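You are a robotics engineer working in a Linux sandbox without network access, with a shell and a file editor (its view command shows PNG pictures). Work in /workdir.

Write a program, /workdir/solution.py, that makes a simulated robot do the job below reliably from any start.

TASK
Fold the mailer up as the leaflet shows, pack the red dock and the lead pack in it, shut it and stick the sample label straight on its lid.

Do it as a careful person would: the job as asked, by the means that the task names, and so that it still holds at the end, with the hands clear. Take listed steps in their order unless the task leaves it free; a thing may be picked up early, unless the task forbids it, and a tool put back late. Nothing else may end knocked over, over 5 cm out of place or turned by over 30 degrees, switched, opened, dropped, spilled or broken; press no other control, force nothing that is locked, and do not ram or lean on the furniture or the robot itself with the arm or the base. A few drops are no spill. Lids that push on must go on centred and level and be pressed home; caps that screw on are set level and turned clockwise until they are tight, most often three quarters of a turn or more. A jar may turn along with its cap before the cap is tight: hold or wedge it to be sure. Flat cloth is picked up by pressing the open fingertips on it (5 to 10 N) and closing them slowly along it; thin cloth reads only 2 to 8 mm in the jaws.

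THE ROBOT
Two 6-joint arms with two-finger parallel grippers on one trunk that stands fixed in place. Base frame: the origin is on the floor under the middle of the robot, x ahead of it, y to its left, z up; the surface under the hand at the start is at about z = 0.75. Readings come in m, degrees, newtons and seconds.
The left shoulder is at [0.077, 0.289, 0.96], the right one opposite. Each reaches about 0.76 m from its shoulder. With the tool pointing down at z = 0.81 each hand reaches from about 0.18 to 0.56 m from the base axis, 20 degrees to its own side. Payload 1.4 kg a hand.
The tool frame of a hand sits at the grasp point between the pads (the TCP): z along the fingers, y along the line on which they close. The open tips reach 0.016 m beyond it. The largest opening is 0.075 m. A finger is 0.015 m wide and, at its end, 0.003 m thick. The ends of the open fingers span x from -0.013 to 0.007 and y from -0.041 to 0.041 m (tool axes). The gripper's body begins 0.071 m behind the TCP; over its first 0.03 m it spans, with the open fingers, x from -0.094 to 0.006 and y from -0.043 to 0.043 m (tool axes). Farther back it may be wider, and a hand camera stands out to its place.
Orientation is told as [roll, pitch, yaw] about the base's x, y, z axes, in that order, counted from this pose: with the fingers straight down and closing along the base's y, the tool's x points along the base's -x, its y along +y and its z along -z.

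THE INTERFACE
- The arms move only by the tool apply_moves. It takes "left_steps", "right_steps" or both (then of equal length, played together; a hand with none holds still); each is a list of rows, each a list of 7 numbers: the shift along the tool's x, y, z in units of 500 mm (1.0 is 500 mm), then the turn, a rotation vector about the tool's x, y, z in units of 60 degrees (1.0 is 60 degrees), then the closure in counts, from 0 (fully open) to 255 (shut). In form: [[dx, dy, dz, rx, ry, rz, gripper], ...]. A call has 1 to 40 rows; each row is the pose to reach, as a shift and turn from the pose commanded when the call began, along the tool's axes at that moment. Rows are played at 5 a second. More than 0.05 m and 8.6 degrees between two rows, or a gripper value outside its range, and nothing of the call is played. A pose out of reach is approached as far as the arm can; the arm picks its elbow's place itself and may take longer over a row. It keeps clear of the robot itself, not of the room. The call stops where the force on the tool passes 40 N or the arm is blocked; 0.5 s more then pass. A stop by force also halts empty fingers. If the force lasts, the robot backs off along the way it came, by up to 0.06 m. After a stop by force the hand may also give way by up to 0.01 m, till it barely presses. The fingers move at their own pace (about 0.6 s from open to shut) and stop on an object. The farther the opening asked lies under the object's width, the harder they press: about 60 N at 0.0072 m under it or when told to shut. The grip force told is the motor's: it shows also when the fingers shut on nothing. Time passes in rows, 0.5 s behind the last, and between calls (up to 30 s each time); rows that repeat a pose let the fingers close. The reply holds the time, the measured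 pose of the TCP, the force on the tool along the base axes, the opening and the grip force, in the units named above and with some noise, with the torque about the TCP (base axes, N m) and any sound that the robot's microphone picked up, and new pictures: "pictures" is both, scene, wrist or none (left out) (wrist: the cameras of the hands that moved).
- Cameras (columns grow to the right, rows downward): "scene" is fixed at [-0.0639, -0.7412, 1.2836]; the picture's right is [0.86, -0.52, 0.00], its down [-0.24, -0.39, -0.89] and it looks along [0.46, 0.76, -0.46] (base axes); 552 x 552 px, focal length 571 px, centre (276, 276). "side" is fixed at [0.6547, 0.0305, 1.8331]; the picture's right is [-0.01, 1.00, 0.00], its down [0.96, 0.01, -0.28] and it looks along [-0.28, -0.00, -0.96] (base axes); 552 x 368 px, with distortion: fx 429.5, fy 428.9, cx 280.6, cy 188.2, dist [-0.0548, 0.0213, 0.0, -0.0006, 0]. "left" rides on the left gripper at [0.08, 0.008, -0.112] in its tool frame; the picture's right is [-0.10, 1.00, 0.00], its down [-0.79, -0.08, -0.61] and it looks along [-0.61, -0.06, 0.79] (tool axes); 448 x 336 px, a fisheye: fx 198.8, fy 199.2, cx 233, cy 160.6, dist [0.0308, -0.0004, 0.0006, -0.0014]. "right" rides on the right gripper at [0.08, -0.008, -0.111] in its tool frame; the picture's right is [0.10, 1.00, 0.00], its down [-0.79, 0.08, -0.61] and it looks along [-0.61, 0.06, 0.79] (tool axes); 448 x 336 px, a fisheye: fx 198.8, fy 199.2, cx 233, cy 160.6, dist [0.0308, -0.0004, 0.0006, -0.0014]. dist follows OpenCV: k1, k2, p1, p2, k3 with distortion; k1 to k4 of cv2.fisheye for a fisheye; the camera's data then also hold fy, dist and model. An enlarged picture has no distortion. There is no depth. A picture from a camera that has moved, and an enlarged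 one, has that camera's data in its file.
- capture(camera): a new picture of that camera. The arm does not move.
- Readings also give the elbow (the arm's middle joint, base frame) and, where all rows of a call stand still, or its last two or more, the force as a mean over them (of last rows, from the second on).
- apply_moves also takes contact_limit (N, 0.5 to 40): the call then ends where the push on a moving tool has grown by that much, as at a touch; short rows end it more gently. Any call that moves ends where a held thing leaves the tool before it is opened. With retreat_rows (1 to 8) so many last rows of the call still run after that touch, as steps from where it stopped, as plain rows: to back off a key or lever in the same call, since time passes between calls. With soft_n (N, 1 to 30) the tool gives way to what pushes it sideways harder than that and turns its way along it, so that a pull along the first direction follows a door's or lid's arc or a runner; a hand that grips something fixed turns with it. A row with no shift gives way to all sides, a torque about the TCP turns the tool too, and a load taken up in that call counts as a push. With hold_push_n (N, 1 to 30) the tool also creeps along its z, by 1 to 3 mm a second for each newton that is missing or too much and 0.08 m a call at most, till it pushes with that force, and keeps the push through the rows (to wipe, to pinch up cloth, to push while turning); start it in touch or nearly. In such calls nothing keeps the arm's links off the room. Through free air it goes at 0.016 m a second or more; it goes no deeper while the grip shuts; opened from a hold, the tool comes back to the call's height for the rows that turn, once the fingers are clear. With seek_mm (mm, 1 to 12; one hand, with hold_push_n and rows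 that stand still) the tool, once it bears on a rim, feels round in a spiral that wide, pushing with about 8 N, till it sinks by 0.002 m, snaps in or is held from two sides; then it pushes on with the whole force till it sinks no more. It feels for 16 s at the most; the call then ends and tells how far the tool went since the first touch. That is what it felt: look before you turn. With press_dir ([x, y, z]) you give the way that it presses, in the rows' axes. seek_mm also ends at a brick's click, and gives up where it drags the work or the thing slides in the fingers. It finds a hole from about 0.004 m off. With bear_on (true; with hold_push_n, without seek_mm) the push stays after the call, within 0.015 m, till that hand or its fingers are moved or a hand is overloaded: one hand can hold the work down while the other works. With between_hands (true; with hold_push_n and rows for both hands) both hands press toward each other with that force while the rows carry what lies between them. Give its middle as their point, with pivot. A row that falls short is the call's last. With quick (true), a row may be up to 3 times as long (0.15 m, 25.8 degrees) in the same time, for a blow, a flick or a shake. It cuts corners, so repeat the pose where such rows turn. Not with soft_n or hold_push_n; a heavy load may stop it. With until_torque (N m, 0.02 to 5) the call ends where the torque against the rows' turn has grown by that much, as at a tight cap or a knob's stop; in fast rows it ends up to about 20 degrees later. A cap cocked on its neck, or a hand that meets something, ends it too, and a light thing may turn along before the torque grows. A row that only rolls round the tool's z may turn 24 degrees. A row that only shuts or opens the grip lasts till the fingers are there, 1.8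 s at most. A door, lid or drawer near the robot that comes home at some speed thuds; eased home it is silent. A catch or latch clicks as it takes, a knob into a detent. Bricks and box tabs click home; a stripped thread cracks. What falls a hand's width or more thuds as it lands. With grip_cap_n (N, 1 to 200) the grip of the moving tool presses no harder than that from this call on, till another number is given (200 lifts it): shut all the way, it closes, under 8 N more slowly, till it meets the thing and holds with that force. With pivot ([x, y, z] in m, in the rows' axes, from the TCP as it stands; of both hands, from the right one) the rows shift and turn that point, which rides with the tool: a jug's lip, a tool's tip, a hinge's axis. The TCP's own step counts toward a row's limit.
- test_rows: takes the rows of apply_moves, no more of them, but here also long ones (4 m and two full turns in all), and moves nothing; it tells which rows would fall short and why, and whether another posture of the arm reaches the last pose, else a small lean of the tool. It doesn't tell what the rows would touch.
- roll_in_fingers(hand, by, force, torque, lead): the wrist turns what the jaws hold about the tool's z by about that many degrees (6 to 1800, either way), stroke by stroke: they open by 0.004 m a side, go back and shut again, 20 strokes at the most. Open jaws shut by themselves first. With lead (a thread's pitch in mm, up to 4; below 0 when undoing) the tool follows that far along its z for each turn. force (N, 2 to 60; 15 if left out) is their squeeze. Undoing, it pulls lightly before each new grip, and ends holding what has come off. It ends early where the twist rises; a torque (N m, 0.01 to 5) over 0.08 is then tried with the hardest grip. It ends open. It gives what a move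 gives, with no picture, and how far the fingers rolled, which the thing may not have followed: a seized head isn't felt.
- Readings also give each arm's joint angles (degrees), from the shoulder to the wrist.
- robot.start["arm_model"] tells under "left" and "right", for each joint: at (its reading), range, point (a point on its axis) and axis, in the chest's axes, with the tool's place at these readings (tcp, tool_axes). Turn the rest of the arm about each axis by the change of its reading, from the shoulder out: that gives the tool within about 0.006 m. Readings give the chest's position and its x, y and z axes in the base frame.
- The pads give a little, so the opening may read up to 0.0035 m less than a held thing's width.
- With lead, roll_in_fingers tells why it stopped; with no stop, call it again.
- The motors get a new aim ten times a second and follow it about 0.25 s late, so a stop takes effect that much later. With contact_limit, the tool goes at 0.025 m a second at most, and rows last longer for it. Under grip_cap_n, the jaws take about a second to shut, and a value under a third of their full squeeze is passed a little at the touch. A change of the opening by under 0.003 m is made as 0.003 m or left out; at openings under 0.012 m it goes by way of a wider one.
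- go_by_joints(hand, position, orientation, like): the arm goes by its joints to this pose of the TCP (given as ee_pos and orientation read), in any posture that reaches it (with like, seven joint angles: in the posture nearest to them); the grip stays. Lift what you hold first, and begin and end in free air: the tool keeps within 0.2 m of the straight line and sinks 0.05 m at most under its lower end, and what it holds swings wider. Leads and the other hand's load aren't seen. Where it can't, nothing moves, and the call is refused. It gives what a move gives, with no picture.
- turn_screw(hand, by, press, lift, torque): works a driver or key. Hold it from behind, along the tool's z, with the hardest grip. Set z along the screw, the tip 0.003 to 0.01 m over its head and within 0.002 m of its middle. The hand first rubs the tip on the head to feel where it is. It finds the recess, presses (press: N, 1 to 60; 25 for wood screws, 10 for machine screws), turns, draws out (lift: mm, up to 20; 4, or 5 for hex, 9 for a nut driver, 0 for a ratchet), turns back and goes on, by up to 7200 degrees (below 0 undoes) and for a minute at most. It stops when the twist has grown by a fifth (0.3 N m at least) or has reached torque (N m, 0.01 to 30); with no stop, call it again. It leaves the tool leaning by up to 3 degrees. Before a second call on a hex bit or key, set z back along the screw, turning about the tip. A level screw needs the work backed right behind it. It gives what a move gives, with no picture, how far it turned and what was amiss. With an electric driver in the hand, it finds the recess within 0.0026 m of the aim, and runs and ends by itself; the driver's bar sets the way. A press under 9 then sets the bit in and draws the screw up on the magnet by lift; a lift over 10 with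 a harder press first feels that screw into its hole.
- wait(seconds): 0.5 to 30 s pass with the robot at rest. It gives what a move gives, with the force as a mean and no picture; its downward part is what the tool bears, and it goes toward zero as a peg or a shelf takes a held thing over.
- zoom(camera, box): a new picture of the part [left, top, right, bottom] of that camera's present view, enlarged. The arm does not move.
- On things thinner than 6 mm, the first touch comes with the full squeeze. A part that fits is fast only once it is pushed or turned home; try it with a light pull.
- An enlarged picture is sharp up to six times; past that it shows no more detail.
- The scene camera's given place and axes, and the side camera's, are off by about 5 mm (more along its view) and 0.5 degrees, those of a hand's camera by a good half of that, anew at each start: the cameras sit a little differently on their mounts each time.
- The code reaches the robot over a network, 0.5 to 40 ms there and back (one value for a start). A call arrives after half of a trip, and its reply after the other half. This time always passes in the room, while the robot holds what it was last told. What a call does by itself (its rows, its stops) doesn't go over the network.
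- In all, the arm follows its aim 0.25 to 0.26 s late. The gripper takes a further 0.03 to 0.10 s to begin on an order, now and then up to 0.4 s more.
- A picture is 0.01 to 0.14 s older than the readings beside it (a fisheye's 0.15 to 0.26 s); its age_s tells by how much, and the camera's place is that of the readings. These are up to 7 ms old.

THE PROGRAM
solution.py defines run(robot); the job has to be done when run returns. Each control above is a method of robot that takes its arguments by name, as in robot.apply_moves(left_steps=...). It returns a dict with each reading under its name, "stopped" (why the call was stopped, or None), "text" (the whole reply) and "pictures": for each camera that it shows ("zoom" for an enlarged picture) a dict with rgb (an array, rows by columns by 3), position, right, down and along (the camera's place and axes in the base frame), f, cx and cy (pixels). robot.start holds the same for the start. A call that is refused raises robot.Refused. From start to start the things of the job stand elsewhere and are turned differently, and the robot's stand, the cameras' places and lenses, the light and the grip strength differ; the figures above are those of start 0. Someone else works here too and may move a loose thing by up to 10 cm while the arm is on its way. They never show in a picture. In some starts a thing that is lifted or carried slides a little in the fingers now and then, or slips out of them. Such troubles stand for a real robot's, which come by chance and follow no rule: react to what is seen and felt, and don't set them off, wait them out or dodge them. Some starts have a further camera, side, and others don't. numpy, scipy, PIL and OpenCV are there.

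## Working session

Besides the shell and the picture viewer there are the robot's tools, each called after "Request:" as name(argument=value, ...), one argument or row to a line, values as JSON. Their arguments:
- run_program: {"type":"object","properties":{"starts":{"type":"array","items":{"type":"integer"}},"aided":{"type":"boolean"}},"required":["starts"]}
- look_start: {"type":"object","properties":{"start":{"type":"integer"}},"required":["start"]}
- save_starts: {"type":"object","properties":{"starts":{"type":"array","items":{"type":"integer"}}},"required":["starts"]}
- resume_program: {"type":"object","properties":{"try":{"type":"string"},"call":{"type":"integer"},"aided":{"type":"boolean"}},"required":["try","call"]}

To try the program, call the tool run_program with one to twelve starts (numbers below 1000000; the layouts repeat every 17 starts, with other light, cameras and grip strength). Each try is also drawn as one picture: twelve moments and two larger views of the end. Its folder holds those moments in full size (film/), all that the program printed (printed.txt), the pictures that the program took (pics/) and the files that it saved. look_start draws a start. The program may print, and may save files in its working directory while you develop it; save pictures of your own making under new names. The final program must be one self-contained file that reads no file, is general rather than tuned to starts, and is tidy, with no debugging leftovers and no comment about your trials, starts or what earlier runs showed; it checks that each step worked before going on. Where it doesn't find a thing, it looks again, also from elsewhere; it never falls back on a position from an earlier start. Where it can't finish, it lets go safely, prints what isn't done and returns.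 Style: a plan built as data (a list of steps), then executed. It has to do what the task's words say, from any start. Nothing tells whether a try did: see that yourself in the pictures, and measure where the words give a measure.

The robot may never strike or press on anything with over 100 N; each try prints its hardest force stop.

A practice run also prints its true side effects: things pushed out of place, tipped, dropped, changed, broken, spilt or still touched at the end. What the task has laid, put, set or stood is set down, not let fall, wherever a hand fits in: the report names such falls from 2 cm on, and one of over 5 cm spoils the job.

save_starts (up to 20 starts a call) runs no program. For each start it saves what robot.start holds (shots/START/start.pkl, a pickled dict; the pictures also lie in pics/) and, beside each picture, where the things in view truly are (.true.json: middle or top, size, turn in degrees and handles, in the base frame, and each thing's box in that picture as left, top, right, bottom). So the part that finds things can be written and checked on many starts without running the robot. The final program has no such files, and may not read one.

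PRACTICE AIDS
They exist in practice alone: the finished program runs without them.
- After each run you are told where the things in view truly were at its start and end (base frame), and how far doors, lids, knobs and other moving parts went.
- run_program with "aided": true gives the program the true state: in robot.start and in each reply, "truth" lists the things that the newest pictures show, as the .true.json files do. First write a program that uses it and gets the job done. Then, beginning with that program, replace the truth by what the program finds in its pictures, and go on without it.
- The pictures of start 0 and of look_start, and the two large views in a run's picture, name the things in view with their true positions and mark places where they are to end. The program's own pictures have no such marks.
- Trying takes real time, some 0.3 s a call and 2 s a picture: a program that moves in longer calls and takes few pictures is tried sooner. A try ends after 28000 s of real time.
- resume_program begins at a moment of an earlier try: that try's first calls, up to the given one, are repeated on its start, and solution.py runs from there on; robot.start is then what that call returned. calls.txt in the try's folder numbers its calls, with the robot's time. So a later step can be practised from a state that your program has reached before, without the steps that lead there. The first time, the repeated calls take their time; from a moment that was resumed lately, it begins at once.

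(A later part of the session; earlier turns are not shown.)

```bash
cd /workdir && cat src/a_geom.py src/b_kin.py src/c_cam.py src/d_blank.py
```

```text
import re

import numpy as np
import cv2
from scipy.ndimage import map_coordinates
from scipy.optimize import least_squares
from scipy.spatial import ConvexHull
from scipy.spatial.transform import Rotation

# ---------------------------------------------------------------- geometry
TABLE_Z = 0.75
DOWN = np.diag([-1.0, 1.0, -1.0])
EX, EY, EZ = np.eye(3)


class Trouble(Exception):
    """A step that could not be done."""


def rv(v):
    """Rotation matrices of rotation vectors."""
    v = np.array(v, float)
    return Rotation.from_rotvec(v.reshape(-1, 3)).as_matrix().reshape(v.shape + (3,))


def rot(axis, degrees):
    return rv(np.asarray(axis, float) * np.radians(degrees)[..., None])


def log_rot(R):
    return Rotation.from_matrix(R.reshape(-1, 3, 3)).as_rotvec().reshape(R.shape[:-1])


def turned(R, v):
    return (R @ np.asarray(v, float)[..., None])[..., 0]


def pose(R, p):
    T = np.zeros(np.broadcast_shapes(np.shape(R)[:-2], np.shape(p)[:-1]) + (4, 4))
    T[..., :3, :3], T[..., :3, 3], T[..., 3, 3] = R, p, 1
    return T


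def shift(p):
    return pose(np.eye(3), p)


def turn_about(point, axis, degrees):
    R = rot(axis, degrees)
    return pose(R, point - turned(R, point))


def inv(T):
    R = T[..., :3, :3].swapaxes(-1, -2)
    return pose(R, -turned(R, T[..., :3, 3]))


def apply(T, P):
    """Points moved by one pose, or a list of points moved by each of many poses."""
    P = np.asarray(P, float) @ T[..., :3, :3].swapaxes(-1, -2)
    return P + (T[..., None, :3, 3] if P.ndim >= T.ndim > 2 else T[..., :3, 3])


def blend(A, B, t):
    t = np.asarray(t, float)[..., None]
    return pose(A[:3, :3] @ rv(t * log_rot(A[:3, :3].T @ B[:3, :3])), A[:3, 3] + t * (B[:3, 3] - A[:3, 3]))


def gap(A, B):
    """Distance (m) and angle (degrees) between poses."""
    D = inv(A) @ B
    return norm(D[..., :3, 3]), np.degrees(norm(log_rot(D[..., :3, :3])))


def norm(v):
    return np.linalg.norm(v, axis=-1)


def unit(v):
    v = np.asarray(v, float)
    return v / norm(v)[..., None]


def mm(*v):
    return np.array(v, float) / 1000


def wrap(degrees, period=360):
    return (degrees + period / 2) % period - period / 2


def flat_pose(x, y, yaw, z=TABLE_Z):
    return pose(rot(EZ, yaw), np.stack(np.broadcast_arrays(x, y, z), -1))


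def yaw_of(T):
    return np.degrees(np.arctan2(T[..., 1, 0], T[..., 0, 0]))


def tool_axes(roll, pitch, yaw):
    return rot(EZ, yaw) @ rot(EY, pitch) @ rot(EX, roll) @ DOWN


def pointing(fingers, camera):
    """Tool axes with the fingers along one direction and the camera's side toward another."""
    z = unit(fingers)
    y = unit(np.cross(z, camera))
    return np.stack(np.broadcast_arrays(np.cross(y, z), y, z), -1)


def search(cost, size, first=None, count=160, rounds=7, spread=1.0):
    """Lowest cost found by sampling ever closer round the best samples, and where it lies."""
    best = np.zeros(size) if first is None else first
    X = best + spread * RANDOM.standard_normal((3 * count, size))
    for k in range(rounds):
        X[0] = best
        costs = cost(X)
        order = np.argsort(costs)
        best, lowest, parents = X[order[0]], costs[order[0]], X[order[:max(2, 14 - 2 * k)]]
        X = parents[RANDOM.integers(len(parents), size=count)]
        X = X + spread * 0.45 * 0.72 ** k * RANDOM.standard_normal(X.shape) * (RANDOM.random(X.shape) < 0.6)
    return lowest, best


RANDOM = np.random.default_rng(0)

# ---------------------------------------------------------------- arm model
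# A hand's pose has the tool's axes and its origin between the fingertips.
SIDE = {'left': 1, 'right': -1}
JOINT_RANGE = np.radians([[-148, 173], [-88, 118], [22, 175], [-88, 88], [2, 178], [-118, 118]])
FRICTION = np.radians([0.35, 1.1, 0.65, 0.68, 0.8, 0.65])     # how far a joint trails its command
BACKLASH = np.radians([0.19, 0.05, 0.06, 0.1, 0.12, 0.14])
STIFFNESS = np.array([80.0, 80, 80, 10, 10, 10])              # N m per radian
SAG = np.radians([0, 0.1, 0.22, 0.2, 0.5, 0])                 # per N m of gravity load
TIP = shift(mm(1, 0, 16))                                     # from the TCP
OPEN, SHUT = 0.075, 0.0


def arm_chain(s):
    points = np.array([[.06, .3 * s, .9191], [.08, .3 * s, .96], [.08, .3 * s, 1.224],
                       [.02, .3 * s, 1.469], [.02, .3 * s, 1.543], [.02, .3 * s, 1.543]])
    axes = np.array([-s * EZ, EY, EY, EY, -s * EX, EY])
    return points, axes, pose([[1, 0, 0], [0, 0, -s], [0, s, 0]], [.064, .1337 * s, 1.543]) @ TIP


CHAIN = {hand: arm_chain(s) for hand, s in SIDE.items()}


def link_moves(hand, q):
    """How each link has moved from its place in the stretched arm."""
    points, axes, _ = CHAIN[hand]
    T = turn_about(points, axes, np.degrees(q))
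    for j in range(1, 6):
        T[..., j, :, :] = T[..., j - 1, :, :] @ T[..., j, :, :]
    return T


def fk(hand, q):
    return link_moves(hand, q)[..., 5, :, :] @ CHAIN[hand][2]


def ik(hand, T):
    """Joint angles for poses of the hand; out of reach, the elbow passes its range."""
    s, x, z = SIDE[hand], T[..., :3, 0], T[..., :3, 2]
    wrist = T[..., :3, 3] - 0.045 * x - 0.1823 * z - [0.06, 0.3 * s, 0.96]
    heading = np.arctan2(wrist[..., 1], wrist[..., 0])
    ahead = np.stack([np.cos(heading), np.sin(heading), 0 * heading], -1)
    pitch = np.arctan2((z * ahead).sum(-1), z[..., 2]) % (2 * np.pi)
    x0 = ahead * np.cos(pitch)[..., None] - EZ * np.sin(pitch)[..., None]
    r, h = norm(wrist[..., :2]) - 0.02 - 0.074 * np.sin(pitch), wrist[..., 2] - 0.074 * np.cos(pitch)
    upper, fore = 0.264, np.hypot(0.06, 0.245)
    c = (r * r + h * h - upper ** 2 - fore ** 2) / (2 * upper * fore)
    bend = np.arccos(np.clip(c, -1, 1)) - np.maximum(c - 1, 0)
    q2, q3 = np.arctan2(r, h) - np.arctan2(fore * np.sin(bend), upper + fore * np.cos(bend)), bend + np.arctan2(0.06, 0.245)
    return np.stack([-s * heading, q2, q3, pitch - q2 - q3, np.arccos(np.clip(-s * np.cross(ahead, z)[..., 2], -1, 1)),
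                     np.arctan2(-s * (x * np.cross(z, x0)).sum(-1), (x * x0).sum(-1))], -1)


def joint_margin(q):
    """Degrees left to the nearest joint stop."""
    return np.degrees(np.minimum(q - JOINT_RANGE[:, 0], JOINT_RANGE[:, 1] - q).min(-1))


def joint_lines(hand, q):
    T, (points, axes, tool) = link_moves(hand, q), CHAIN[hand]
    return turned(T[..., :3, :3], points) + T[..., :3, 3], turned(T[..., :3, :3], axes), T[..., 5, :, :] @ tool


def gravity_load(hand, q):
    P, A, T = joint_lines(hand, q)
    masses = [(P[..., 1:3, :].mean(-2), 1.2, 2), (P[..., 2:4, :].mean(-2), 1.0, 3),
              (P[..., 4, :] + 0.04 * SIDE[hand] * A[..., 4, :], 0.4, 4), (apply(T, mm(-45, 0, -126)), 0.9, 6)]
    return sum(9.81 * mass * np.cross(centre[..., None, :] - P, A)[..., 2] * (np.arange(6) < n) for centre, mass, n in masses)


def give(hand, q, push):
    """How far each joint's command must lead for the fingertips to push with that force."""
    P, A, T = joint_lines(hand, q)
    return turned(np.cross(A, T[..., None, :3, 3] - P), push) / STIFFNESS


def beads(a, b, radius, n):
    """A row of balls from a to b: x, y, z and radius, given in mm."""
    return np.linspace([*a, np.ravel(radius)[0]], [*b, np.ravel(radius)[-1]], n) / 1000


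# The arm as balls: one finger and the hand in the hand's axes, the links as in the stretched left arm.
FINGER = np.concatenate([beads((3, 1.3, -3), (2, 3, -28), (2.5, 4.5), 4), beads((-3, 1.3, -3), (-13, 3, -28), (2.5, 4.5), 4),
                         beads((-1, 5, -42), (-5, 10, -66), (7, 12), 3), beads((-23, 5, -42), (-62, 10, -68), (7, 12), 4),
                         beads((-82, 11, -83), (-8, 11, -83), 14, 4)])
HAND = np.concatenate([beads((-45, 0, -150), (-45, 0, -125), 34, 2), beads((84, 0, -135), (84, 0, -135), 21, 1),
                       beads((5, 0, -150), (52, 0, -141), 11, 3), beads((-85, 0, -115), (-85, 0, -115), 24, 1)]
                      + [beads((-76, y, -102), (-12, y, -102), 19, 3) for y in (-29, 0, 29)])
LINKS = {4: beads((20, 305, 1543), (20, 270, 1543), 38, 2), 3: beads((-20, 300, 1500), (-45, 300, 1543), 40, 2),
         2: beads((20, 300, 1469), (20, 300, 1224), 42, 7), 1: beads((80, 300, 1224), (80, 300, 1030), 48, 4)}
RADII = np.concatenate([FINGER, FINGER, HAND, *LINKS.values()])[:, 3]
FROM_TIP = np.r_[-FINGER[:, 2], -FINGER[:, 2], -HAND[:, 2], np.full(sum(map(len, LINKS.values())), 0.2)]


def arm_balls(hand, q, opening):
    """Centres of the arm's balls."""
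    T = link_moves(hand, q)
    finger = FINGER[:, :3] + np.asarray(opening, float)[..., None, None] * EY / 2
    tool = T[..., 5, :, :] @ CHAIN[hand][2]
    return np.concatenate([apply(tool, finger), apply(tool, finger * [1, -1, 1]), apply(tool, HAND[:, :3])]
                          + [apply(T[..., j, :, :], balls[:, :3] * [1, SIDE[hand], 1]) for j, balls in LINKS.items()], -2)


# ---------------------------------------------------------------- cameras
class View:
    """One picture with its camera."""

    def __init__(self, data):
        self.rgb = np.asarray(data['rgb'])
        axes = np.array([data['right'], data['down'], data['along']], float).T
        self.told = pose(Rotation.from_matrix(axes).as_matrix(), data['position'])
        self.T = self.told.copy()
        self.f = np.array([data['f'], data.get('fy', data['f'])], float)
        self.c = np.array([data['cx'], data['cy']], float) - 0.5
        self.dist = data.get('dist')
        self.fisheye = data.get('model') == 'fisheye'
        self.size = np.array(self.rgb.shape[1::-1])
        self.smooth = cv2.GaussianBlur(self.rgb.astype(np.float32), (0, 0), 0.6)

    def project(self, P, T=None):
        T = self.T if T is None else T
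        d = (np.asarray(P, float) - T[:3, 3]) @ T[:3, :3]
        xy, z, k = d[..., :2], d[..., 2:], self.dist
        if self.fisheye:
            r = np.linalg.norm(xy, axis=-1, keepdims=True) + 1e-12
            t = np.arctan2(r, z)
            u = np.minimum(t, 1.6) ** 2
            xy = xy / r * t * (1 + u * (k[0] + u * (k[1] + u * (k[2] + u * k[3]))))
        else:
            xy = xy / np.maximum(z, 1e-3)
            if k is not None:
                u = np.minimum((xy ** 2).sum(-1, keepdims=True), 2.0)
                xy = xy * (1 + u * (k[0] + u * (k[1] + u * k[4])))
        return self.c + self.f * xy

    def rays(self, uv):
        """Unit directions, in the camera's axes, of pixels."""
        seen = (np.asarray(uv, float) - self.c) / self.f
        r = np.linalg.norm(seen, axis=-1, keepdims=True) + 1e-12
        t, k = r, self.dist
        for _ in range(6 if k is not None else 0):
            u = np.minimum(t, 1.5) ** 2
            t = r / (1 + u * (k[0] + u * (k[1] + u * (k[2] + u * k[3] if self.fisheye else k[4]))))
        if not self.fisheye:
            t = np.arctan(t)
        return np.concatenate([seen / r * np.sin(t), np.cos(t)], -1)

    def on_plane(self, uv, z):
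        d = self.rays(uv) @ self.T[:3, :3].T
        return self.T[:3, 3] + d * ((z - self.T[2, 3]) / d[..., 2:])

    def inside(self, uv, margin=2):
        ok = ((uv > margin) & (uv < self.size - 1 - margin)).all(-1)
        if self.fisheye:
            ok &= np.linalg.norm(uv - self.size / 2, axis=-1) < 0.47 * self.size[0] - margin
        return ok

    def colours(self, uv):
        shape = uv.shape[:-1]
        at = [uv[..., 1].ravel(), uv[..., 0].ravel()]
        return np.stack([map_coordinates(self.smooth[..., k], at, order=1, mode='nearest') for k in range(3)], -1).reshape(shape + (3,))


def warmth(rgb):
    """About +0.2 on brown card, below 0 on the blue bench, near 0 on greys."""
    return (rgb[..., 0] - rgb[..., 2]) / (rgb.sum(-1) + 30)


def is_card(rgb):
    r, g, b = rgb[..., 0], rgb[..., 1], rgb[..., 2]
    return (warmth(rgb) > 0.08) & (g > 0.6 * r) & (r > g) & (r > 45)


def is_bench(rgb):
    return (warmth(rgb) < -0.06) & (rgb[..., 2] > 0.85 * rgb[..., 1])


# ---------------------------------------------------------------- the mailer's die-cut (mm)
# Mailer frame: origin under the middle of the floor, x toward the lid, y to the left.
CARD = 0.0016
FLOOR_X, FLOOR_Y, EAR_Y, WING_Y = 51.0, 80.9, 78.4, 72.7
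LID_X, TUCK_X, TOP_Y, INNER_Y = 114.6, 214.6, 145.0, 149.6


def both_halves(half):
    return half + [(x, -y) for x, y in half[::-1]]


def die_cut():
    """name: (parent, point on the crease, axis of the fold, outline)."""
    notch = [(-114.6 + 11 * np.cos(a), 11 * np.sin(a)) for a in np.radians([15, 50, 90])]
    ear = [(53, EAR_Y), (53, 121), (57.5, 125.1), (97, 125), (111.5, 100.3), (113, EAR_Y)]
    wing = [(117.3, WING_Y), (118.5, 82), (121.7, 90.4), (127, 99.3), (136.3, 109.5), (147, 119),
            (159.3, 128.1), (189.7, 128.1), (209.7, WING_Y)]
    cut = {
        'floor': (None, (0, 0), EY, both_halves([(-FLOOR_X, FLOOR_Y), (FLOOR_X, FLOOR_Y)])),
        'front': ('floor', (-FLOOR_X, 0), EY, both_halves(notch + [(-LID_X, EAR_Y), (-FLOOR_X, EAR_Y)])),
        'back': ('floor', (FLOOR_X, 0), -EY, both_halves([(FLOOR_X, EAR_Y), (LID_X, EAR_Y)])),
        'lid': ('back', (LID_X, 0), -EY, both_halves([(LID_X, WING_Y), (TUCK_X, WING_Y)])),
        'tuck': ('lid', (TUCK_X, 0), -EY, both_halves([(TUCK_X, 68.4), (251, 68.4), (259.3, 66.7), (267, 61.2), (271.3, 54), (273, 46)])),
    }
    for name, s in SIDE.items():
        def side(parent, y, outline):
            return parent, (0, s * y), s * EX, [(a, s * b) for a, b in outline]
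        cut['front ear ' + name] = side('front', EAR_Y, [(-x, y) for x, y in ear])
        cut['back ear ' + name] = side('back', EAR_Y, ear)
        cut['wing ' + name] = side('lid', WING_Y, wing)
        cut['outer ' + name] = side('floor', FLOOR_Y, [(-52, FLOOR_Y), (-52, TOP_Y), (52, TOP_Y), (52, FLOOR_Y)])
        cut['top ' + name] = side('outer ' + name, TOP_Y, [(-48.5, TOP_Y), (-48.3, INNER_Y), (48.3, INNER_Y), (48.5, TOP_Y)])
        cut['inner ' + name] = side('top ' + name, INNER_Y, [(-48.3, INNER_Y), (-45.3, 211.6), (-10.8, 211.6), (-7.5, 213.4),
                                                             (7.5, 213.4), (10.8, 211.6), (45.3, 211.6), (48.3, INNER_Y)])
    return {name: (parent, np.r_[mm(*at), CARD / 2], axis, np.c_[np.array(outline) / 1000, np.full(len(outline), CARD / 2)])
            for name, (parent, at, axis, outline) in cut.items()}


PANELS = die_cut()


def panel_poses(M, folds):
    """Where each panel is, as a move of its place in the flat blank."""
    poses = {}
    for name, (parent, at, axis, _) in PANELS.items():
        poses[name] = M if parent is None else poses[parent] @ turn_about(at, axis, folds.get(name, 0.0))
    return poses


def blank_mask(step, reach):
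    n = int(round(reach / step))
    mask = np.zeros((2 * n + 1, 2 * n + 1), np.uint8)
    for _, _, _, outline in PANELS.values():
        cv2.fillPoly(mask, [np.round((outline[:, 1::-1] / step + n) * 16).astype(np.int32)], 1, shift=4)
    return mask


def edge_samples(outline, spacing):
    """Points along an outline with their directions and outward normals."""
    centre, samples = outline.mean(0), []
    for a, b in zip(outline, np.roll(outline, -1, 0)):
        length = np.linalg.norm(b - a)
        if length > 0.007:
            along = (b - a) / length
            out = np.cross(along, EZ)
            out *= np.sign(out @ (a - centre))
            n = max(1, int(length / spacing))
            samples += [(a + (b - a) * (k + 0.5) / n, along, out) for k in range(n)]
    return np.array(samples).reshape(-1, 3, 3)


def blank_rim():
    samples = np.concatenate([edge_samples(outline, 0.005) for _, _, _, outline in PANELS.values()])
    beyond = np.round((samples[:, 0, :2] + 0.004 * samples[:, 2, :2]) / 0.001).astype(int) + 300
    return samples[blank_mask(0.001, 0.3)[beyond[:, 0], beyond[:, 1]] == 0]


RIM = blank_rim()


def find_blank(views):
    """Rough pose of the flat blank and how well it matches (1 at best)."""
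    step = 0.005
    xs, ys = np.arange(-0.3, 1.2, step), np.arange(-0.9, 0.9, step)
    grid = np.stack(np.meshgrid(xs, ys, [TABLE_Z], indexing='ij'), -1)[:, :, 0]
    total, weight = np.zeros(grid.shape[:2]), np.zeros(grid.shape[:2])
    for view in views:
        uv = view.project(grid)
        rgb, seen = view.colours(uv), view.inside(uv)
        card, bench = is_card(rgb) & seen, is_bench(rgb) & seen
        total += card * 1.0 - bench
        weight += card | bench
    evidence = (total / np.maximum(weight, 1)).astype(np.float32)
    mask = blank_mask(step, 0.32).astype(np.float32)
    around = cv2.dilate(mask, cv2.getStructuringElement(cv2.MORPH_ELLIPSE, (13, 13))) - mask
    pattern, n = (mask / mask.sum() - around / around.sum()) / 2, len(mask) // 2
    best = (-1, None)
    for yaw in range(-120, 121, 3):
        turned = cv2.warpAffine(pattern, cv2.getRotationMatrix2D((n, n), yaw, 1), pattern.shape)
        _, score, _, (j, i) = cv2.minMaxLoc(cv2.matchTemplate(evidence, turned, cv2.TM_CCORR))
        if score > best[0]:
            best = (score, flat_pose(xs[i + n], ys[j + n], yaw))
    return best[1], best[0]


def camera_from_blank(view, M, searches=(28, 20, 14, 9, 6, 4, 3)):
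    """The camera's pose against the flat blank's rim, or None."""
    P, along, out = apply(M, RIM[:, 0]), RIM[:, 1] @ M[:3, :3].T, RIM[:, 2] @ M[:3, :3].T
    T = view.T.copy()
    for reach in searches:
        uv = view.project(P, T)
        normal = unit((view.project(P + 0.001 * along, T) - uv)[:, ::-1] * [-1, 1])
        normal *= np.sign(((view.project(P + 0.001 * out, T) - uv) * normal).sum(1))[:, None]
        s = np.arange(-reach - 3, reach + 3.1, 0.5)
        line = uv[:, None] + normal[:, None] * s[:, None]
        rgb = view.colours(line)
        drop = rgb[:, 5:-7, 0] - rgb[:, 7:-5, 0]
        rim = is_card(rgb[:, :-12]) & is_bench(rgb[:, 12:]) & view.inside(line[:, 6:-6], 4)
        k = np.where(rim, drop, -1).argmax(1)
        i = np.arange(len(k))
        good = rim[i, k] & (k > 0) & (k < drop.shape[1] - 1)
        if good.sum() < 50:
            return None
        i, k, normal = i[good], k[good], normal[good]
        a, b, c = drop[i, k - 1], drop[i, k], drop[i, k + 1]
        found = uv[i] + normal * (s[k + 6] + 0.5 * np.clip(0.5 * (a - c) / (a - 2 * b + c - 1e-6), -1, 1))[:, None]

        def misfit(x):
            return ((view.project(P[i], T @ pose(rv(x[:3]), x[3:])) - found) * normal).sum(1)
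        for _ in range(3):
            r = misfit(np.zeros(6))
            J = np.stack([(misfit(d) - r) / 1e-5 for d in 1e-5 * np.eye(6)], 1)
            w = 1 / (1 + (4 * r / reach) ** 2)
            x = -np.linalg.solve(J.T @ (J * w[:, None]) + np.diag([1e2] * 3 + [1e4] * 3), J.T @ (w * r))
            T = T @ pose(rv(x[:3]), x[3:])
    return T if np.median(np.abs(r)) < 0.5 else None
```

```bash
cd /workdir && cat src/e_room.py src/f_rig.py src/g_calib.py
```

```text
# ---------------------------------------------------------------- room for the arms
def slab(outline, low, high):
    """The bounding planes of a convex outline that is thick from low to high."""
    corners = cv2.convexHull(np.float32(outline)[:, :2] * 1000)
    corners = cv2.approxPolyDP(corners, 1.5, True)[:, 0] / 1000
    sides = np.insert(ConvexHull(corners).equations, 2, 0, 1)
    return np.r_[np.resize(sides, (8, 4)), [[0, 0, 1, -high], [0, 0, -1, low]]]


def block(T, length, width, low, high):
    return slab(np.array([[1, 1], [1, -1], [-1, -1], [-1, 1]]) * [length / 2, width / 2], low, high) @ inv(T)


PANEL_SLABS = np.array([slab(outline, 0, CARD) for _, _, _, outline in PANELS.values()])
SHELF = block(np.eye(4), 0.31, 0.94, 0.0, 0.925)
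WANTED = np.clip(0.15 * FROM_TIP, 0.002, 0.015)


def slab_distances(slabs, points):
    d = (slabs.swapaxes(0, 1).reshape(-1, 4).astype(np.float32) @ np.c_[points, np.ones(len(points))].T.astype(np.float32))
    d = d.reshape(10, len(slabs), -1)
    side, face = d[:8].max(0), d[8:].max(0)
    return np.hypot(np.maximum(side, 0), np.maximum(face, 0)) + np.minimum(np.maximum(side, face), 0)


class Room:
    """The mailer as it was last seen, and what else stands on the bench."""

    def __init__(self):
        self.M, self.folds, self.things = None, {}, {}

    def crowding(self, balls, folds=None, touching=(), reach=0.03):
        """For each arm in a batch: 0 with room to spare, 1 where it touches something, more where it cuts into it.

        The last bit of the fingers may touch what is named in touching."""
        names, slabs = ['shelf', *self.things], [SHELF, *self.things.values()]
        if self.M is not None:
            for k, (name, T) in enumerate(panel_poses(self.M, {**self.folds, **(folds or {})}).items()):
                if T[2, 2] < 0.999 or abs(T[2, 3] - TABLE_Z) > 0.002:
                    names.append(name)
                    slabs.append(PANEL_SLABS[k] @ inv(T))
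        near = balls[:, :-4]
        d = slab_distances(np.array(slabs), near.reshape(-1, 3)).reshape(len(slabs), len(balls), -1)
        d = np.concatenate([d, [near[..., 2] - TABLE_Z - CARD]]) - RADII[:-4]
        for k, name in enumerate(names + ['bench']):
            if name in touching:
                d[k][:, FROM_TIP[:-4] < (0.015 if name == 'bench' else reach)] = 1
        return np.maximum(1 - d.min(0) / WANTED[:-4], 0).max(1)


class Sweep:
    """The space that an arm takes up, as a grid of distances."""
    CELL, FAR = 0.008, 0.07

    def __init__(self, balls):
        balls = np.c_[balls.reshape(-1, 3), np.resize(RADII, balls.size // 3)]
        balls = balls[np.unique(np.round(balls / [0.004, 0.004, 0.004, 0.001]), axis=0, return_index=True)[1]]
        self.corner = balls[:, :3].min(0) - 0.13
        self.grid = np.full(np.ceil((balls[:, :3].max(0) + 0.13 - self.corner) / self.CELL).astype(int), self.FAR, np.float32)
        for *centre, radius in balls:
            at, n = (centre - self.corner) / self.CELL, (radius + self.FAR) / self.CELL
            window = tuple(slice(int(c - n) + 1, int(c + n) + 1) for c in at)
            x, y, z = (np.float32((np.arange(w.start, w.stop) - c) * self.CELL) ** 2 for w, c in zip(window, at))
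            np.minimum(self.grid[window], np.sqrt(x[:, None, None] + y[:, None] + z) - np.float32(radius), out=self.grid[window])

    def crowding(self, balls):
        d = map_coordinates(self.grid, np.moveaxis((balls - self.corner) / self.CELL, -1, 0), order=1, cval=self.FAR)
        return np.maximum(1 - (d - RADII).min(-1) / 0.018, 0)


def strain(q):
    """0 for joints well inside their range, 1 at a stop."""
    return np.maximum(1 - joint_margin(q) / 12, 0)


# ---------------------------------------------------------------- motion
NO_PUSH = np.zeros(3)
LEANS = rot(unit(RANDOM.standard_normal((1500, 3))), np.linspace(0, 45, 1500))


class Arm:
    """One arm: its readings, its command, and how its true pose differs from what is read."""

    def __init__(self, hand, reading):
        self.hand, self.s = hand, SIDE[hand]
        self.offset, self.lean, self.mount = np.zeros(6), np.zeros(6), np.eye(4)
        self.opening = self.sent_opening = OPEN
        self.update(reading)
        self.relax()

    def update(self, reading):
        h = self.hand
        self.told = pose(tool_axes(*reading[h + '_orientation']), reading[h + '_ee_pos']) @ TIP
        self.q = ik(h, self.told)
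        self.width = reading[h + '_gripper_width']
        self.force = np.array(reading[h + '_contact_force'], float)

    def relax(self):
        """The command has become the measured pose."""
        self.command, self.aim, self.push, self.queue = self.q.copy(), self.q.copy(), NO_PUSH, np.zeros((0, 7))

    def error(self, q, lean=0.0):
        return self.offset + SAG * gravity_load(self.hand, q) - BACKLASH * lean

    def true_pose(self, q, lean=0.0):
        return fk(self.hand, q + self.error(q, lean))

    @property
    def pose(self):
        return self.true_pose(self.q, self.lean)

    @property
    def goal(self):
        return self.true_pose(self.aim)

    def solve(self, T):
        """Joint readings at which the hand truly is at T."""
        q = ik(self.hand, T)
        return q - self.error(q)

    def within_reach(self, T, margin=8):
        """T, leaned about the fingertips no more than the arm needs, or None."""
        leaned = pose(LEANS @ T[:3, :3], T[:3, 3])
        fine = joint_margin(self.solve(leaned)) > margin
        return leaned[fine.argmax()] if fine.any() else None

    def bodies(self, T=None, opening=None, push=None):
        """The arm's balls where it truly is and where its command lies."""
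        T, opening, push = (self.goal, self.opening, self.push) if T is None else (T, opening, push)
        q = self.solve(T)
        return arm_balls(self.hand, np.stack([ik(self.hand, T), q + give(self.hand, q, push)]), opening)

    def commands(self, q, openings, pushes):
        """The joint command for each step of a way: led by friction and by the push."""
        leans, last = [], self.aim if self.push.any() or len(self.queue) else self.q
        for step in q:
            self.lean = np.clip(self.lean + (step - last) / np.radians(0.2), -1, 1)
            leans.append(self.lean)
            last = step
        self.aim, self.push, self.opening = q[-1], pushes[-1], openings[-1]
        return np.c_[q + (0.85 * FRICTION + BACKLASH) * np.array(leans) + give(self.hand, q, pushes), openings]

    def queued(self, count=0):
        """The last command sent and those that wait, the last one repeated till so many wait."""
        rows = np.r_[[[*self.command, self.sent_opening]], self.queue]
        return rows[np.minimum(np.arange(max(count + 1, len(rows))), len(rows) - 1)]

    def rows(self, count):
        """Takes so many commands off the queue, as rows."""
        commands, self.queue = self.queued(count)[1:count + 1], self.queue[count:]
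        D = TIP @ inv(fk(self.hand, self.command)) @ fk(self.hand, commands[:, :6]) @ inv(TIP)
        self.command, self.sent_opening = commands[-1, :6], commands[-1, 6]
        closure = np.clip(255 * (1 - commands[:, 6] / OPEN), 0, 255)
        return np.c_[D[:, :3, 3] / 0.5, np.degrees(log_rot(D[:, :3, :3])) / 60, closure].tolist()


def resample(values, counts):
    """Each stretch between two rows of values cut into so many steps."""
    return np.concatenate([np.linspace(a, b, n + 1)[1:] for a, b, n in zip(values, values[1:], counts)])


def steps_for(poses, step, turn):
    distance, angle = gap(poses[:-1], poses[1:])
    return np.ceil(np.maximum(np.maximum(distance / step, angle / turn), 1e-6)).astype(int)


class Rig:
    """Both arms, the cameras and the room."""

    def __init__(self, robot):
        self.robot, self.reply, self.room = robot, robot.start, Room()
        self.arms = {hand: Arm(hand, robot.start) for hand in SIDE}
        self.left, self.right = self.arms.values()

    def other(self, arm):
        return self.right if arm is self.left else self.left

    def call(self, name, **arguments):
        reply = getattr(self.robot, name)(**arguments)
        if 'left_ee_pos' in reply:
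            for line in reply['text'].split('\n'):  # DEV
                if line and not line.startswith(('t:', 'left_', 'right_', 'chest', 'left joints', 'right joints')):  # DEV
                    log('   !', self.robot.n, line[:170])  # DEV
            self.reply = reply
            for arm in self.arms.values():
                arm.update(reply)
        return reply

    def enqueue(self, arm, commands):
        """Queues joint commands in rows that are short enough, as early as the other arm's queue leaves room for them."""
        other, commands = self.other(arm), np.r_[arm.queued()[-1:], commands]
        commands = resample(commands, steps_for(fk(arm.hand, commands[:, :6]) @ inv(TIP), 0.046, 8.2))
        start, theirs = len(arm.queue), other.queue[len(arm.queue):]
        if len(theirs):
            mine, theirs = arm_balls(arm.hand, commands[:, :6], commands[:, 6]), arm_balls(other.hand, theirs[:, :6], theirs[:, 6])
            apart = np.array([(norm(theirs[:, :, None] - balls) - RADII[:, None] - RADII).min((1, 2)) for balls in mine])
            row, their_row = np.nonzero(apart < np.minimum(0.03, apart[:, -1:] - 0.003))
            start += min(max(their_row - row + 3, default=0), len(theirs))
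        arm.queue = np.r_[arm.queued(start)[1:], commands]

    def flush(self, **options):
        """Plays all that is queued. Card that gives way between the fingers ends a call, but not the move."""
        while count := min(40, max(len(arm.queue) for arm in self.arms.values())):
            queues = {arm: arm.queue for arm in self.arms.values() if len(arm.queue)}
            reply = self.call('apply_moves', **{arm.hand + '_steps': arm.rows(count) for arm in queues}, **options)
            if gave_way := re.search(r'row (\d+).*left the tool', reply['stopped'] or ''):
                for arm in queues:
                    arm.command, arm.queue = arm.q.copy(), arm.queue[:0]
                for arm, queue in queues.items():
                    self.enqueue(arm, queue[min(int(gave_way[1]), len(queue)) - 1:])
            elif reply['stopped'] or 'out of reach' in reply['text']:
                for arm in queues:
                    self.call('go_by_joints', hand=arm.hand, position=list(self.reply[arm.hand + '_ee_pos']),
                              orientation=list(self.reply[arm.hand + '_orientation']))
                    arm.relax()
                raise Trouble('a move fell short: %s' % (reply['stopped'] or 'out of reach'))

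    def wait(self, seconds):
        self.flush()
        self.call('wait', seconds=seconds)

    def move(self, arm, poses, opening=None, push=NO_PUSH, step=0.028, turn=5.0):
        """Queues straight lines through the poses."""
        poses = np.r_[[arm.goal], np.reshape(poses, (-1, 4, 4))]
        extras = np.zeros((len(poses), 4))
        extras[0], extras[1:, 0], extras[1:, 1:] = [arm.opening, *arm.push], arm.opening if opening is None else opening, push
        change = np.diff(extras, axis=0)
        counts = np.maximum(steps_for(poses, step, turn), np.ceil(np.maximum(norm(change[:, 1:] / [2.5, 2.5, 5.5]), abs(change[:, 0]) / 0.014))).astype(int)
        q = arm.solve(np.concatenate([blend(A, B, np.arange(1, n + 1) / n) for A, B, n in zip(poses, poses[1:], counts)]))
        if joint_margin(q).min() < 1:
            raise Trouble('the %s hand cannot reach %s' % (arm.hand, np.round(poses[-1, :3, 3], 2)))
        extras = resample(extras, counts)
        self.enqueue(arm, arm.commands(q, extras[:, 0], extras[:, 1:]))

    def travel(self, arm, T, opening=None, touching=()):
        """Queues a curve through free air to T that keeps the arm clear."""
        opening = arm.opening if opening is None else opening
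        first, last, others = arm.aim, arm.solve(T), Sweep(self.other(arm).bodies())
        if joint_margin(last) < 1:
            raise Trouble('the %s hand cannot reach %s' % (arm.hand, np.round(T[:3, 3], 2)))
        scale = np.radians([12, 12, 15, 15, 15, 20])

        def curve(X, t):
            t = t[:, None]
            return first + (last - first) * t + 3 * t * (1 - t) * scale * ((1 - t) * X[:, None, :6] + t * X[:, None, 6:])

        def opening_at(t):
            return arm.opening + (opening - arm.opening) * np.clip(3 * t - 1, 0, 1)

        def tightness(X):
            t = (1 - np.cos(np.linspace(0, np.pi, 22))) / 2
            q = curve(X, t)
            balls = arm_balls(arm.hand, q + arm.error((first + last) / 2), opening_at(t))
            balls = balls.reshape(-1, *balls.shape[2:])
            tight = np.maximum(self.room.crowding(balls, touching=touching), others.crowding(balls)).reshape(len(X), -1)
            tips = balls[:, 0].reshape(len(X), -1, 3)
            away = np.minimum(norm(tips - tips[:, :1]), norm(tips - tips[:, -1:]))
            loose = self.room.crowding(balls - np.clip(0.3 * away, 0, 0.02).reshape(-1, 1, 1) * EZ, touching=touching).reshape(len(X), -1)
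            return np.maximum(np.maximum(tight, 0.6 * np.minimum(loose, 1.5)), strain(q))

        def cost(X):
            tight = tightness(X)
            return (tight ** 2).max(1) + (tight ** 2).mean(1) + 0.01 * (X ** 2).sum(1)
        x = np.zeros(12)
        straight = tightness(x[None])[0]
        if straight.max() > max(0.3, straight[0], straight[-1]) + 0.05:
            x = search(cost, 12, count=24, rounds=6)[1]
            if tightness(x[None]).max() > max(0.92, straight[0] + 0.1):
                raise Trouble('no way for the %s hand to %s' % (arm.hand, np.round(T[:3, 3], 2)))
        t = np.linspace(0, 1, 41)
        distance, angle = gap(*(lambda P: (P[:-1], P[1:]))(fk(arm.hand, curve(x[None], t)[0])))
        length = np.r_[0, np.cumsum(np.maximum(distance / 0.038, angle / 7.0) + 1e-6)]
        n = int(np.ceil(length[-1])) + 1
        even = np.arange(1, n + 1) / n
        t = np.interp(length[-1] * (even - 0.1 * np.sin(2 * np.pi * even) / np.pi), length, t)
        self.enqueue(arm, arm.commands(curve(x[None], t)[0], opening_at(t), np.zeros((n, 3))))

    def rise(self, arm, height=0.05):
        """Draws the hand back along its fingers and upward."""
        T = arm.goal
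        T = shift(height * unit(EZ - T[:3, 2])) @ T
        leaned = arm.within_reach(T, 3)
        self.move(arm, T if leaned is None else leaned, step=0.015)

    def clear_way(self, arm, bodies):
        """Sends the arm home if it stands where the other one is to go."""
        if Sweep(bodies).crowding(arm.bodies()).max() > 0:
            self.travel(arm, home_pose(arm))

    def grip(self, arm, opening, **options):
        self.move(arm, [arm.goal] * 3, opening, arm.push)
        self.flush(**options)

    def settle(self, arm, tolerance=0.0012, tries=3):
        """Nudges each joint until the hand is where it was sent."""
        self.flush()
        for _ in range(tries):
            if gap(arm.pose, arm.goal)[0] < tolerance:
                break
            miss = arm.aim + BACKLASH * arm.lean - arm.q
            onward = miss * arm.lean > 0
            back = ~onward & (np.abs(miss) > np.radians([0.3, 0.15, 0.17, 0.3, 0.4, 0.6]))
            arm.lean = np.where(back, np.sign(miss), arm.lean)
            lead = arm.command + miss * (onward | back) + back * (1.5 * FRICTION + 2 * BACKLASH) * arm.lean
            self.enqueue(arm, [[*lead, arm.opening]])
            self.flush()

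    def hand_view(self, arm, box=None):
        """A picture from a hand at rest, placed by the arm's true pose."""
        self.flush()
        if box is None:
            view = View(self.call('capture', camera=arm.hand)['pictures'][arm.hand])
        else:
            view = View(self.call('zoom', camera=arm.hand, box=[int(v) for v in box])['pictures']['zoom'])
        view.T = arm.pose @ arm.mount @ inv(arm.told) @ view.told
        return view


# ---------------------------------------------------------------- calibration on the flat blank
TIP_BOX = (170, 105, 296, 199)
TIP_CORNERS = np.array([mm(5.5, -38.8, -0.3), mm(5.5, 38.8, -0.3)])


def fingertip_pixels(view):
    """The two open fingertips, dark against the card, or None."""
    red = view.smooth[..., 0]
    h, w = red.shape
    dark = (red < 0.5 * np.percentile(red[:h // 3], 50)) & ~is_bench(view.smooth)
    count, labels = cv2.connectedComponents(cv2.morphologyEx(dark.astype(np.uint8), cv2.MORPH_OPEN, np.ones((3, 3))))
    fingers = np.isin(labels, np.setdiff1d(labels[-5], [0]))
    tips = []
    for half in (np.arange(w) < w / 2, np.arange(w) >= w / 2):
        v, u = np.nonzero(fingers & half)
        if len(v) < 500:
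            return None
        tip = np.array([u[v < v.min() + 4].mean(), v.min() - 0.5])
        if not is_card(view.colours(tip + np.array([[0, -6.], [-7, -4], [7, -4]]))).all():
            return None
        tips.append(tip)
    return np.array(tips)


def fit_arms(rig, sightings, tips, M):
    """Fits joint offsets, camera mounts and the blank's pose to what the hands saw of the blank."""
    spread = np.r_[np.radians([1.5, 2, 2, 4, 4, 2]), np.radians([0.5] * 3), [0.005] * 3]

    def unpack(x):
        for k, arm in enumerate(rig.arms.values()):
            y = x[3 + 12 * k:15 + 12 * k] * spread
            arm.offset, arm.mount = y[:6], pose(rv(y[6:9]), y[9:])
        return M @ flat_pose(0.03 * x[0], 0.03 * x[1], 3 * x[2], 0)

    def misfit(x):
        blank, r = unpack(x), [x]
        for arm, q, lean, camera, on_blank, weight in sightings:
            seen, model = blank @ on_blank @ inv(camera) @ inv(arm.mount), arm.true_pose(q, lean)
            r += [weight * (seen - model)[:3, 3] / 0.0013, weight * log_rot(seen[:3, :3].T @ model[:3, :3]) / np.radians(0.25)]
        for arm, camera, rays in tips:
            r.append((unit(apply(inv(arm.mount @ camera), TIP_CORNERS)) - rays).ravel() / 0.001)
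        return np.concatenate(r)
    fit = least_squares(misfit, np.zeros(27), loss='soft_l1', f_scale=2, max_nfev=15)
    return unpack(fit.x), misfit(fit.x)


def sighting(arm, view, M, weight=1.0):
    T = camera_from_blank(view, M)
    if T is None:
        return []
    camera = inv(arm.told) @ view.told
    return [(arm, arm.q.copy(), arm.lean.copy(), camera, inv(M) @ T, weight)]


def home_pose(arm):
    return pose(tool_axes(0, 0, 15 * arm.s), [0.29, 0.37 * arm.s, 0.95])


CALIBRATION_POSES = [(40, 0, 100, 0, 0, 0), (20, 0, 55, 0, 0, 40), (-70, 0, 60, 10, -25, 70), (80, -30, 60, 0, -25, 20),
                     (20, 130, 70, -35, -10, -20), (0, 80, 60, 20, -10, -40)]


def calibrate(rig):
    views = {k: View(v) for k, v in rig.reply['pictures'].items()}
    for arm in rig.arms.values():
        rig.travel(arm, home_pose(arm))
    rig.flush()
    rig.fixed = {k: View(rig.call('capture', camera=k)['pictures'][k]) for k in views if k not in SIDE}
    M, score = find_blank(list(rig.fixed.values()))
    sightings, tips = [], []
    for arm in rig.arms.values():
        s = arm.s
        for k, (x, y, z, roll, pitch, yaw) in enumerate(CALIBRATION_POSES):
            T = arm.within_reach(M @ pose(tool_axes(-s * roll, pitch, -s * yaw), mm(x, s * y, z)))
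            if T is None:
                continue
            rig.travel(arm, T)
            rig.move(arm, arm.goal)
            sightings += sighting(arm, rig.hand_view(arm), M)
            if k and not any(seen[0] is arm for seen in tips):
                view = rig.hand_view(arm, TIP_BOX)
                found = fingertip_pixels(view)
                if found is not None:
                    tips.append((arm, inv(arm.told) @ view.told, view.rays(found)))
            if k == 0:
                M, _ = fit_arms(rig, sightings, tips, M)
        rig.travel(arm, home_pose(arm))
    M, r = fit_arms(rig, sightings, tips, M)
    log('cal', len(sightings), len(tips), np.sqrt((r[27:] ** 2).mean()))  # DEV
    rig.room.M = M
```

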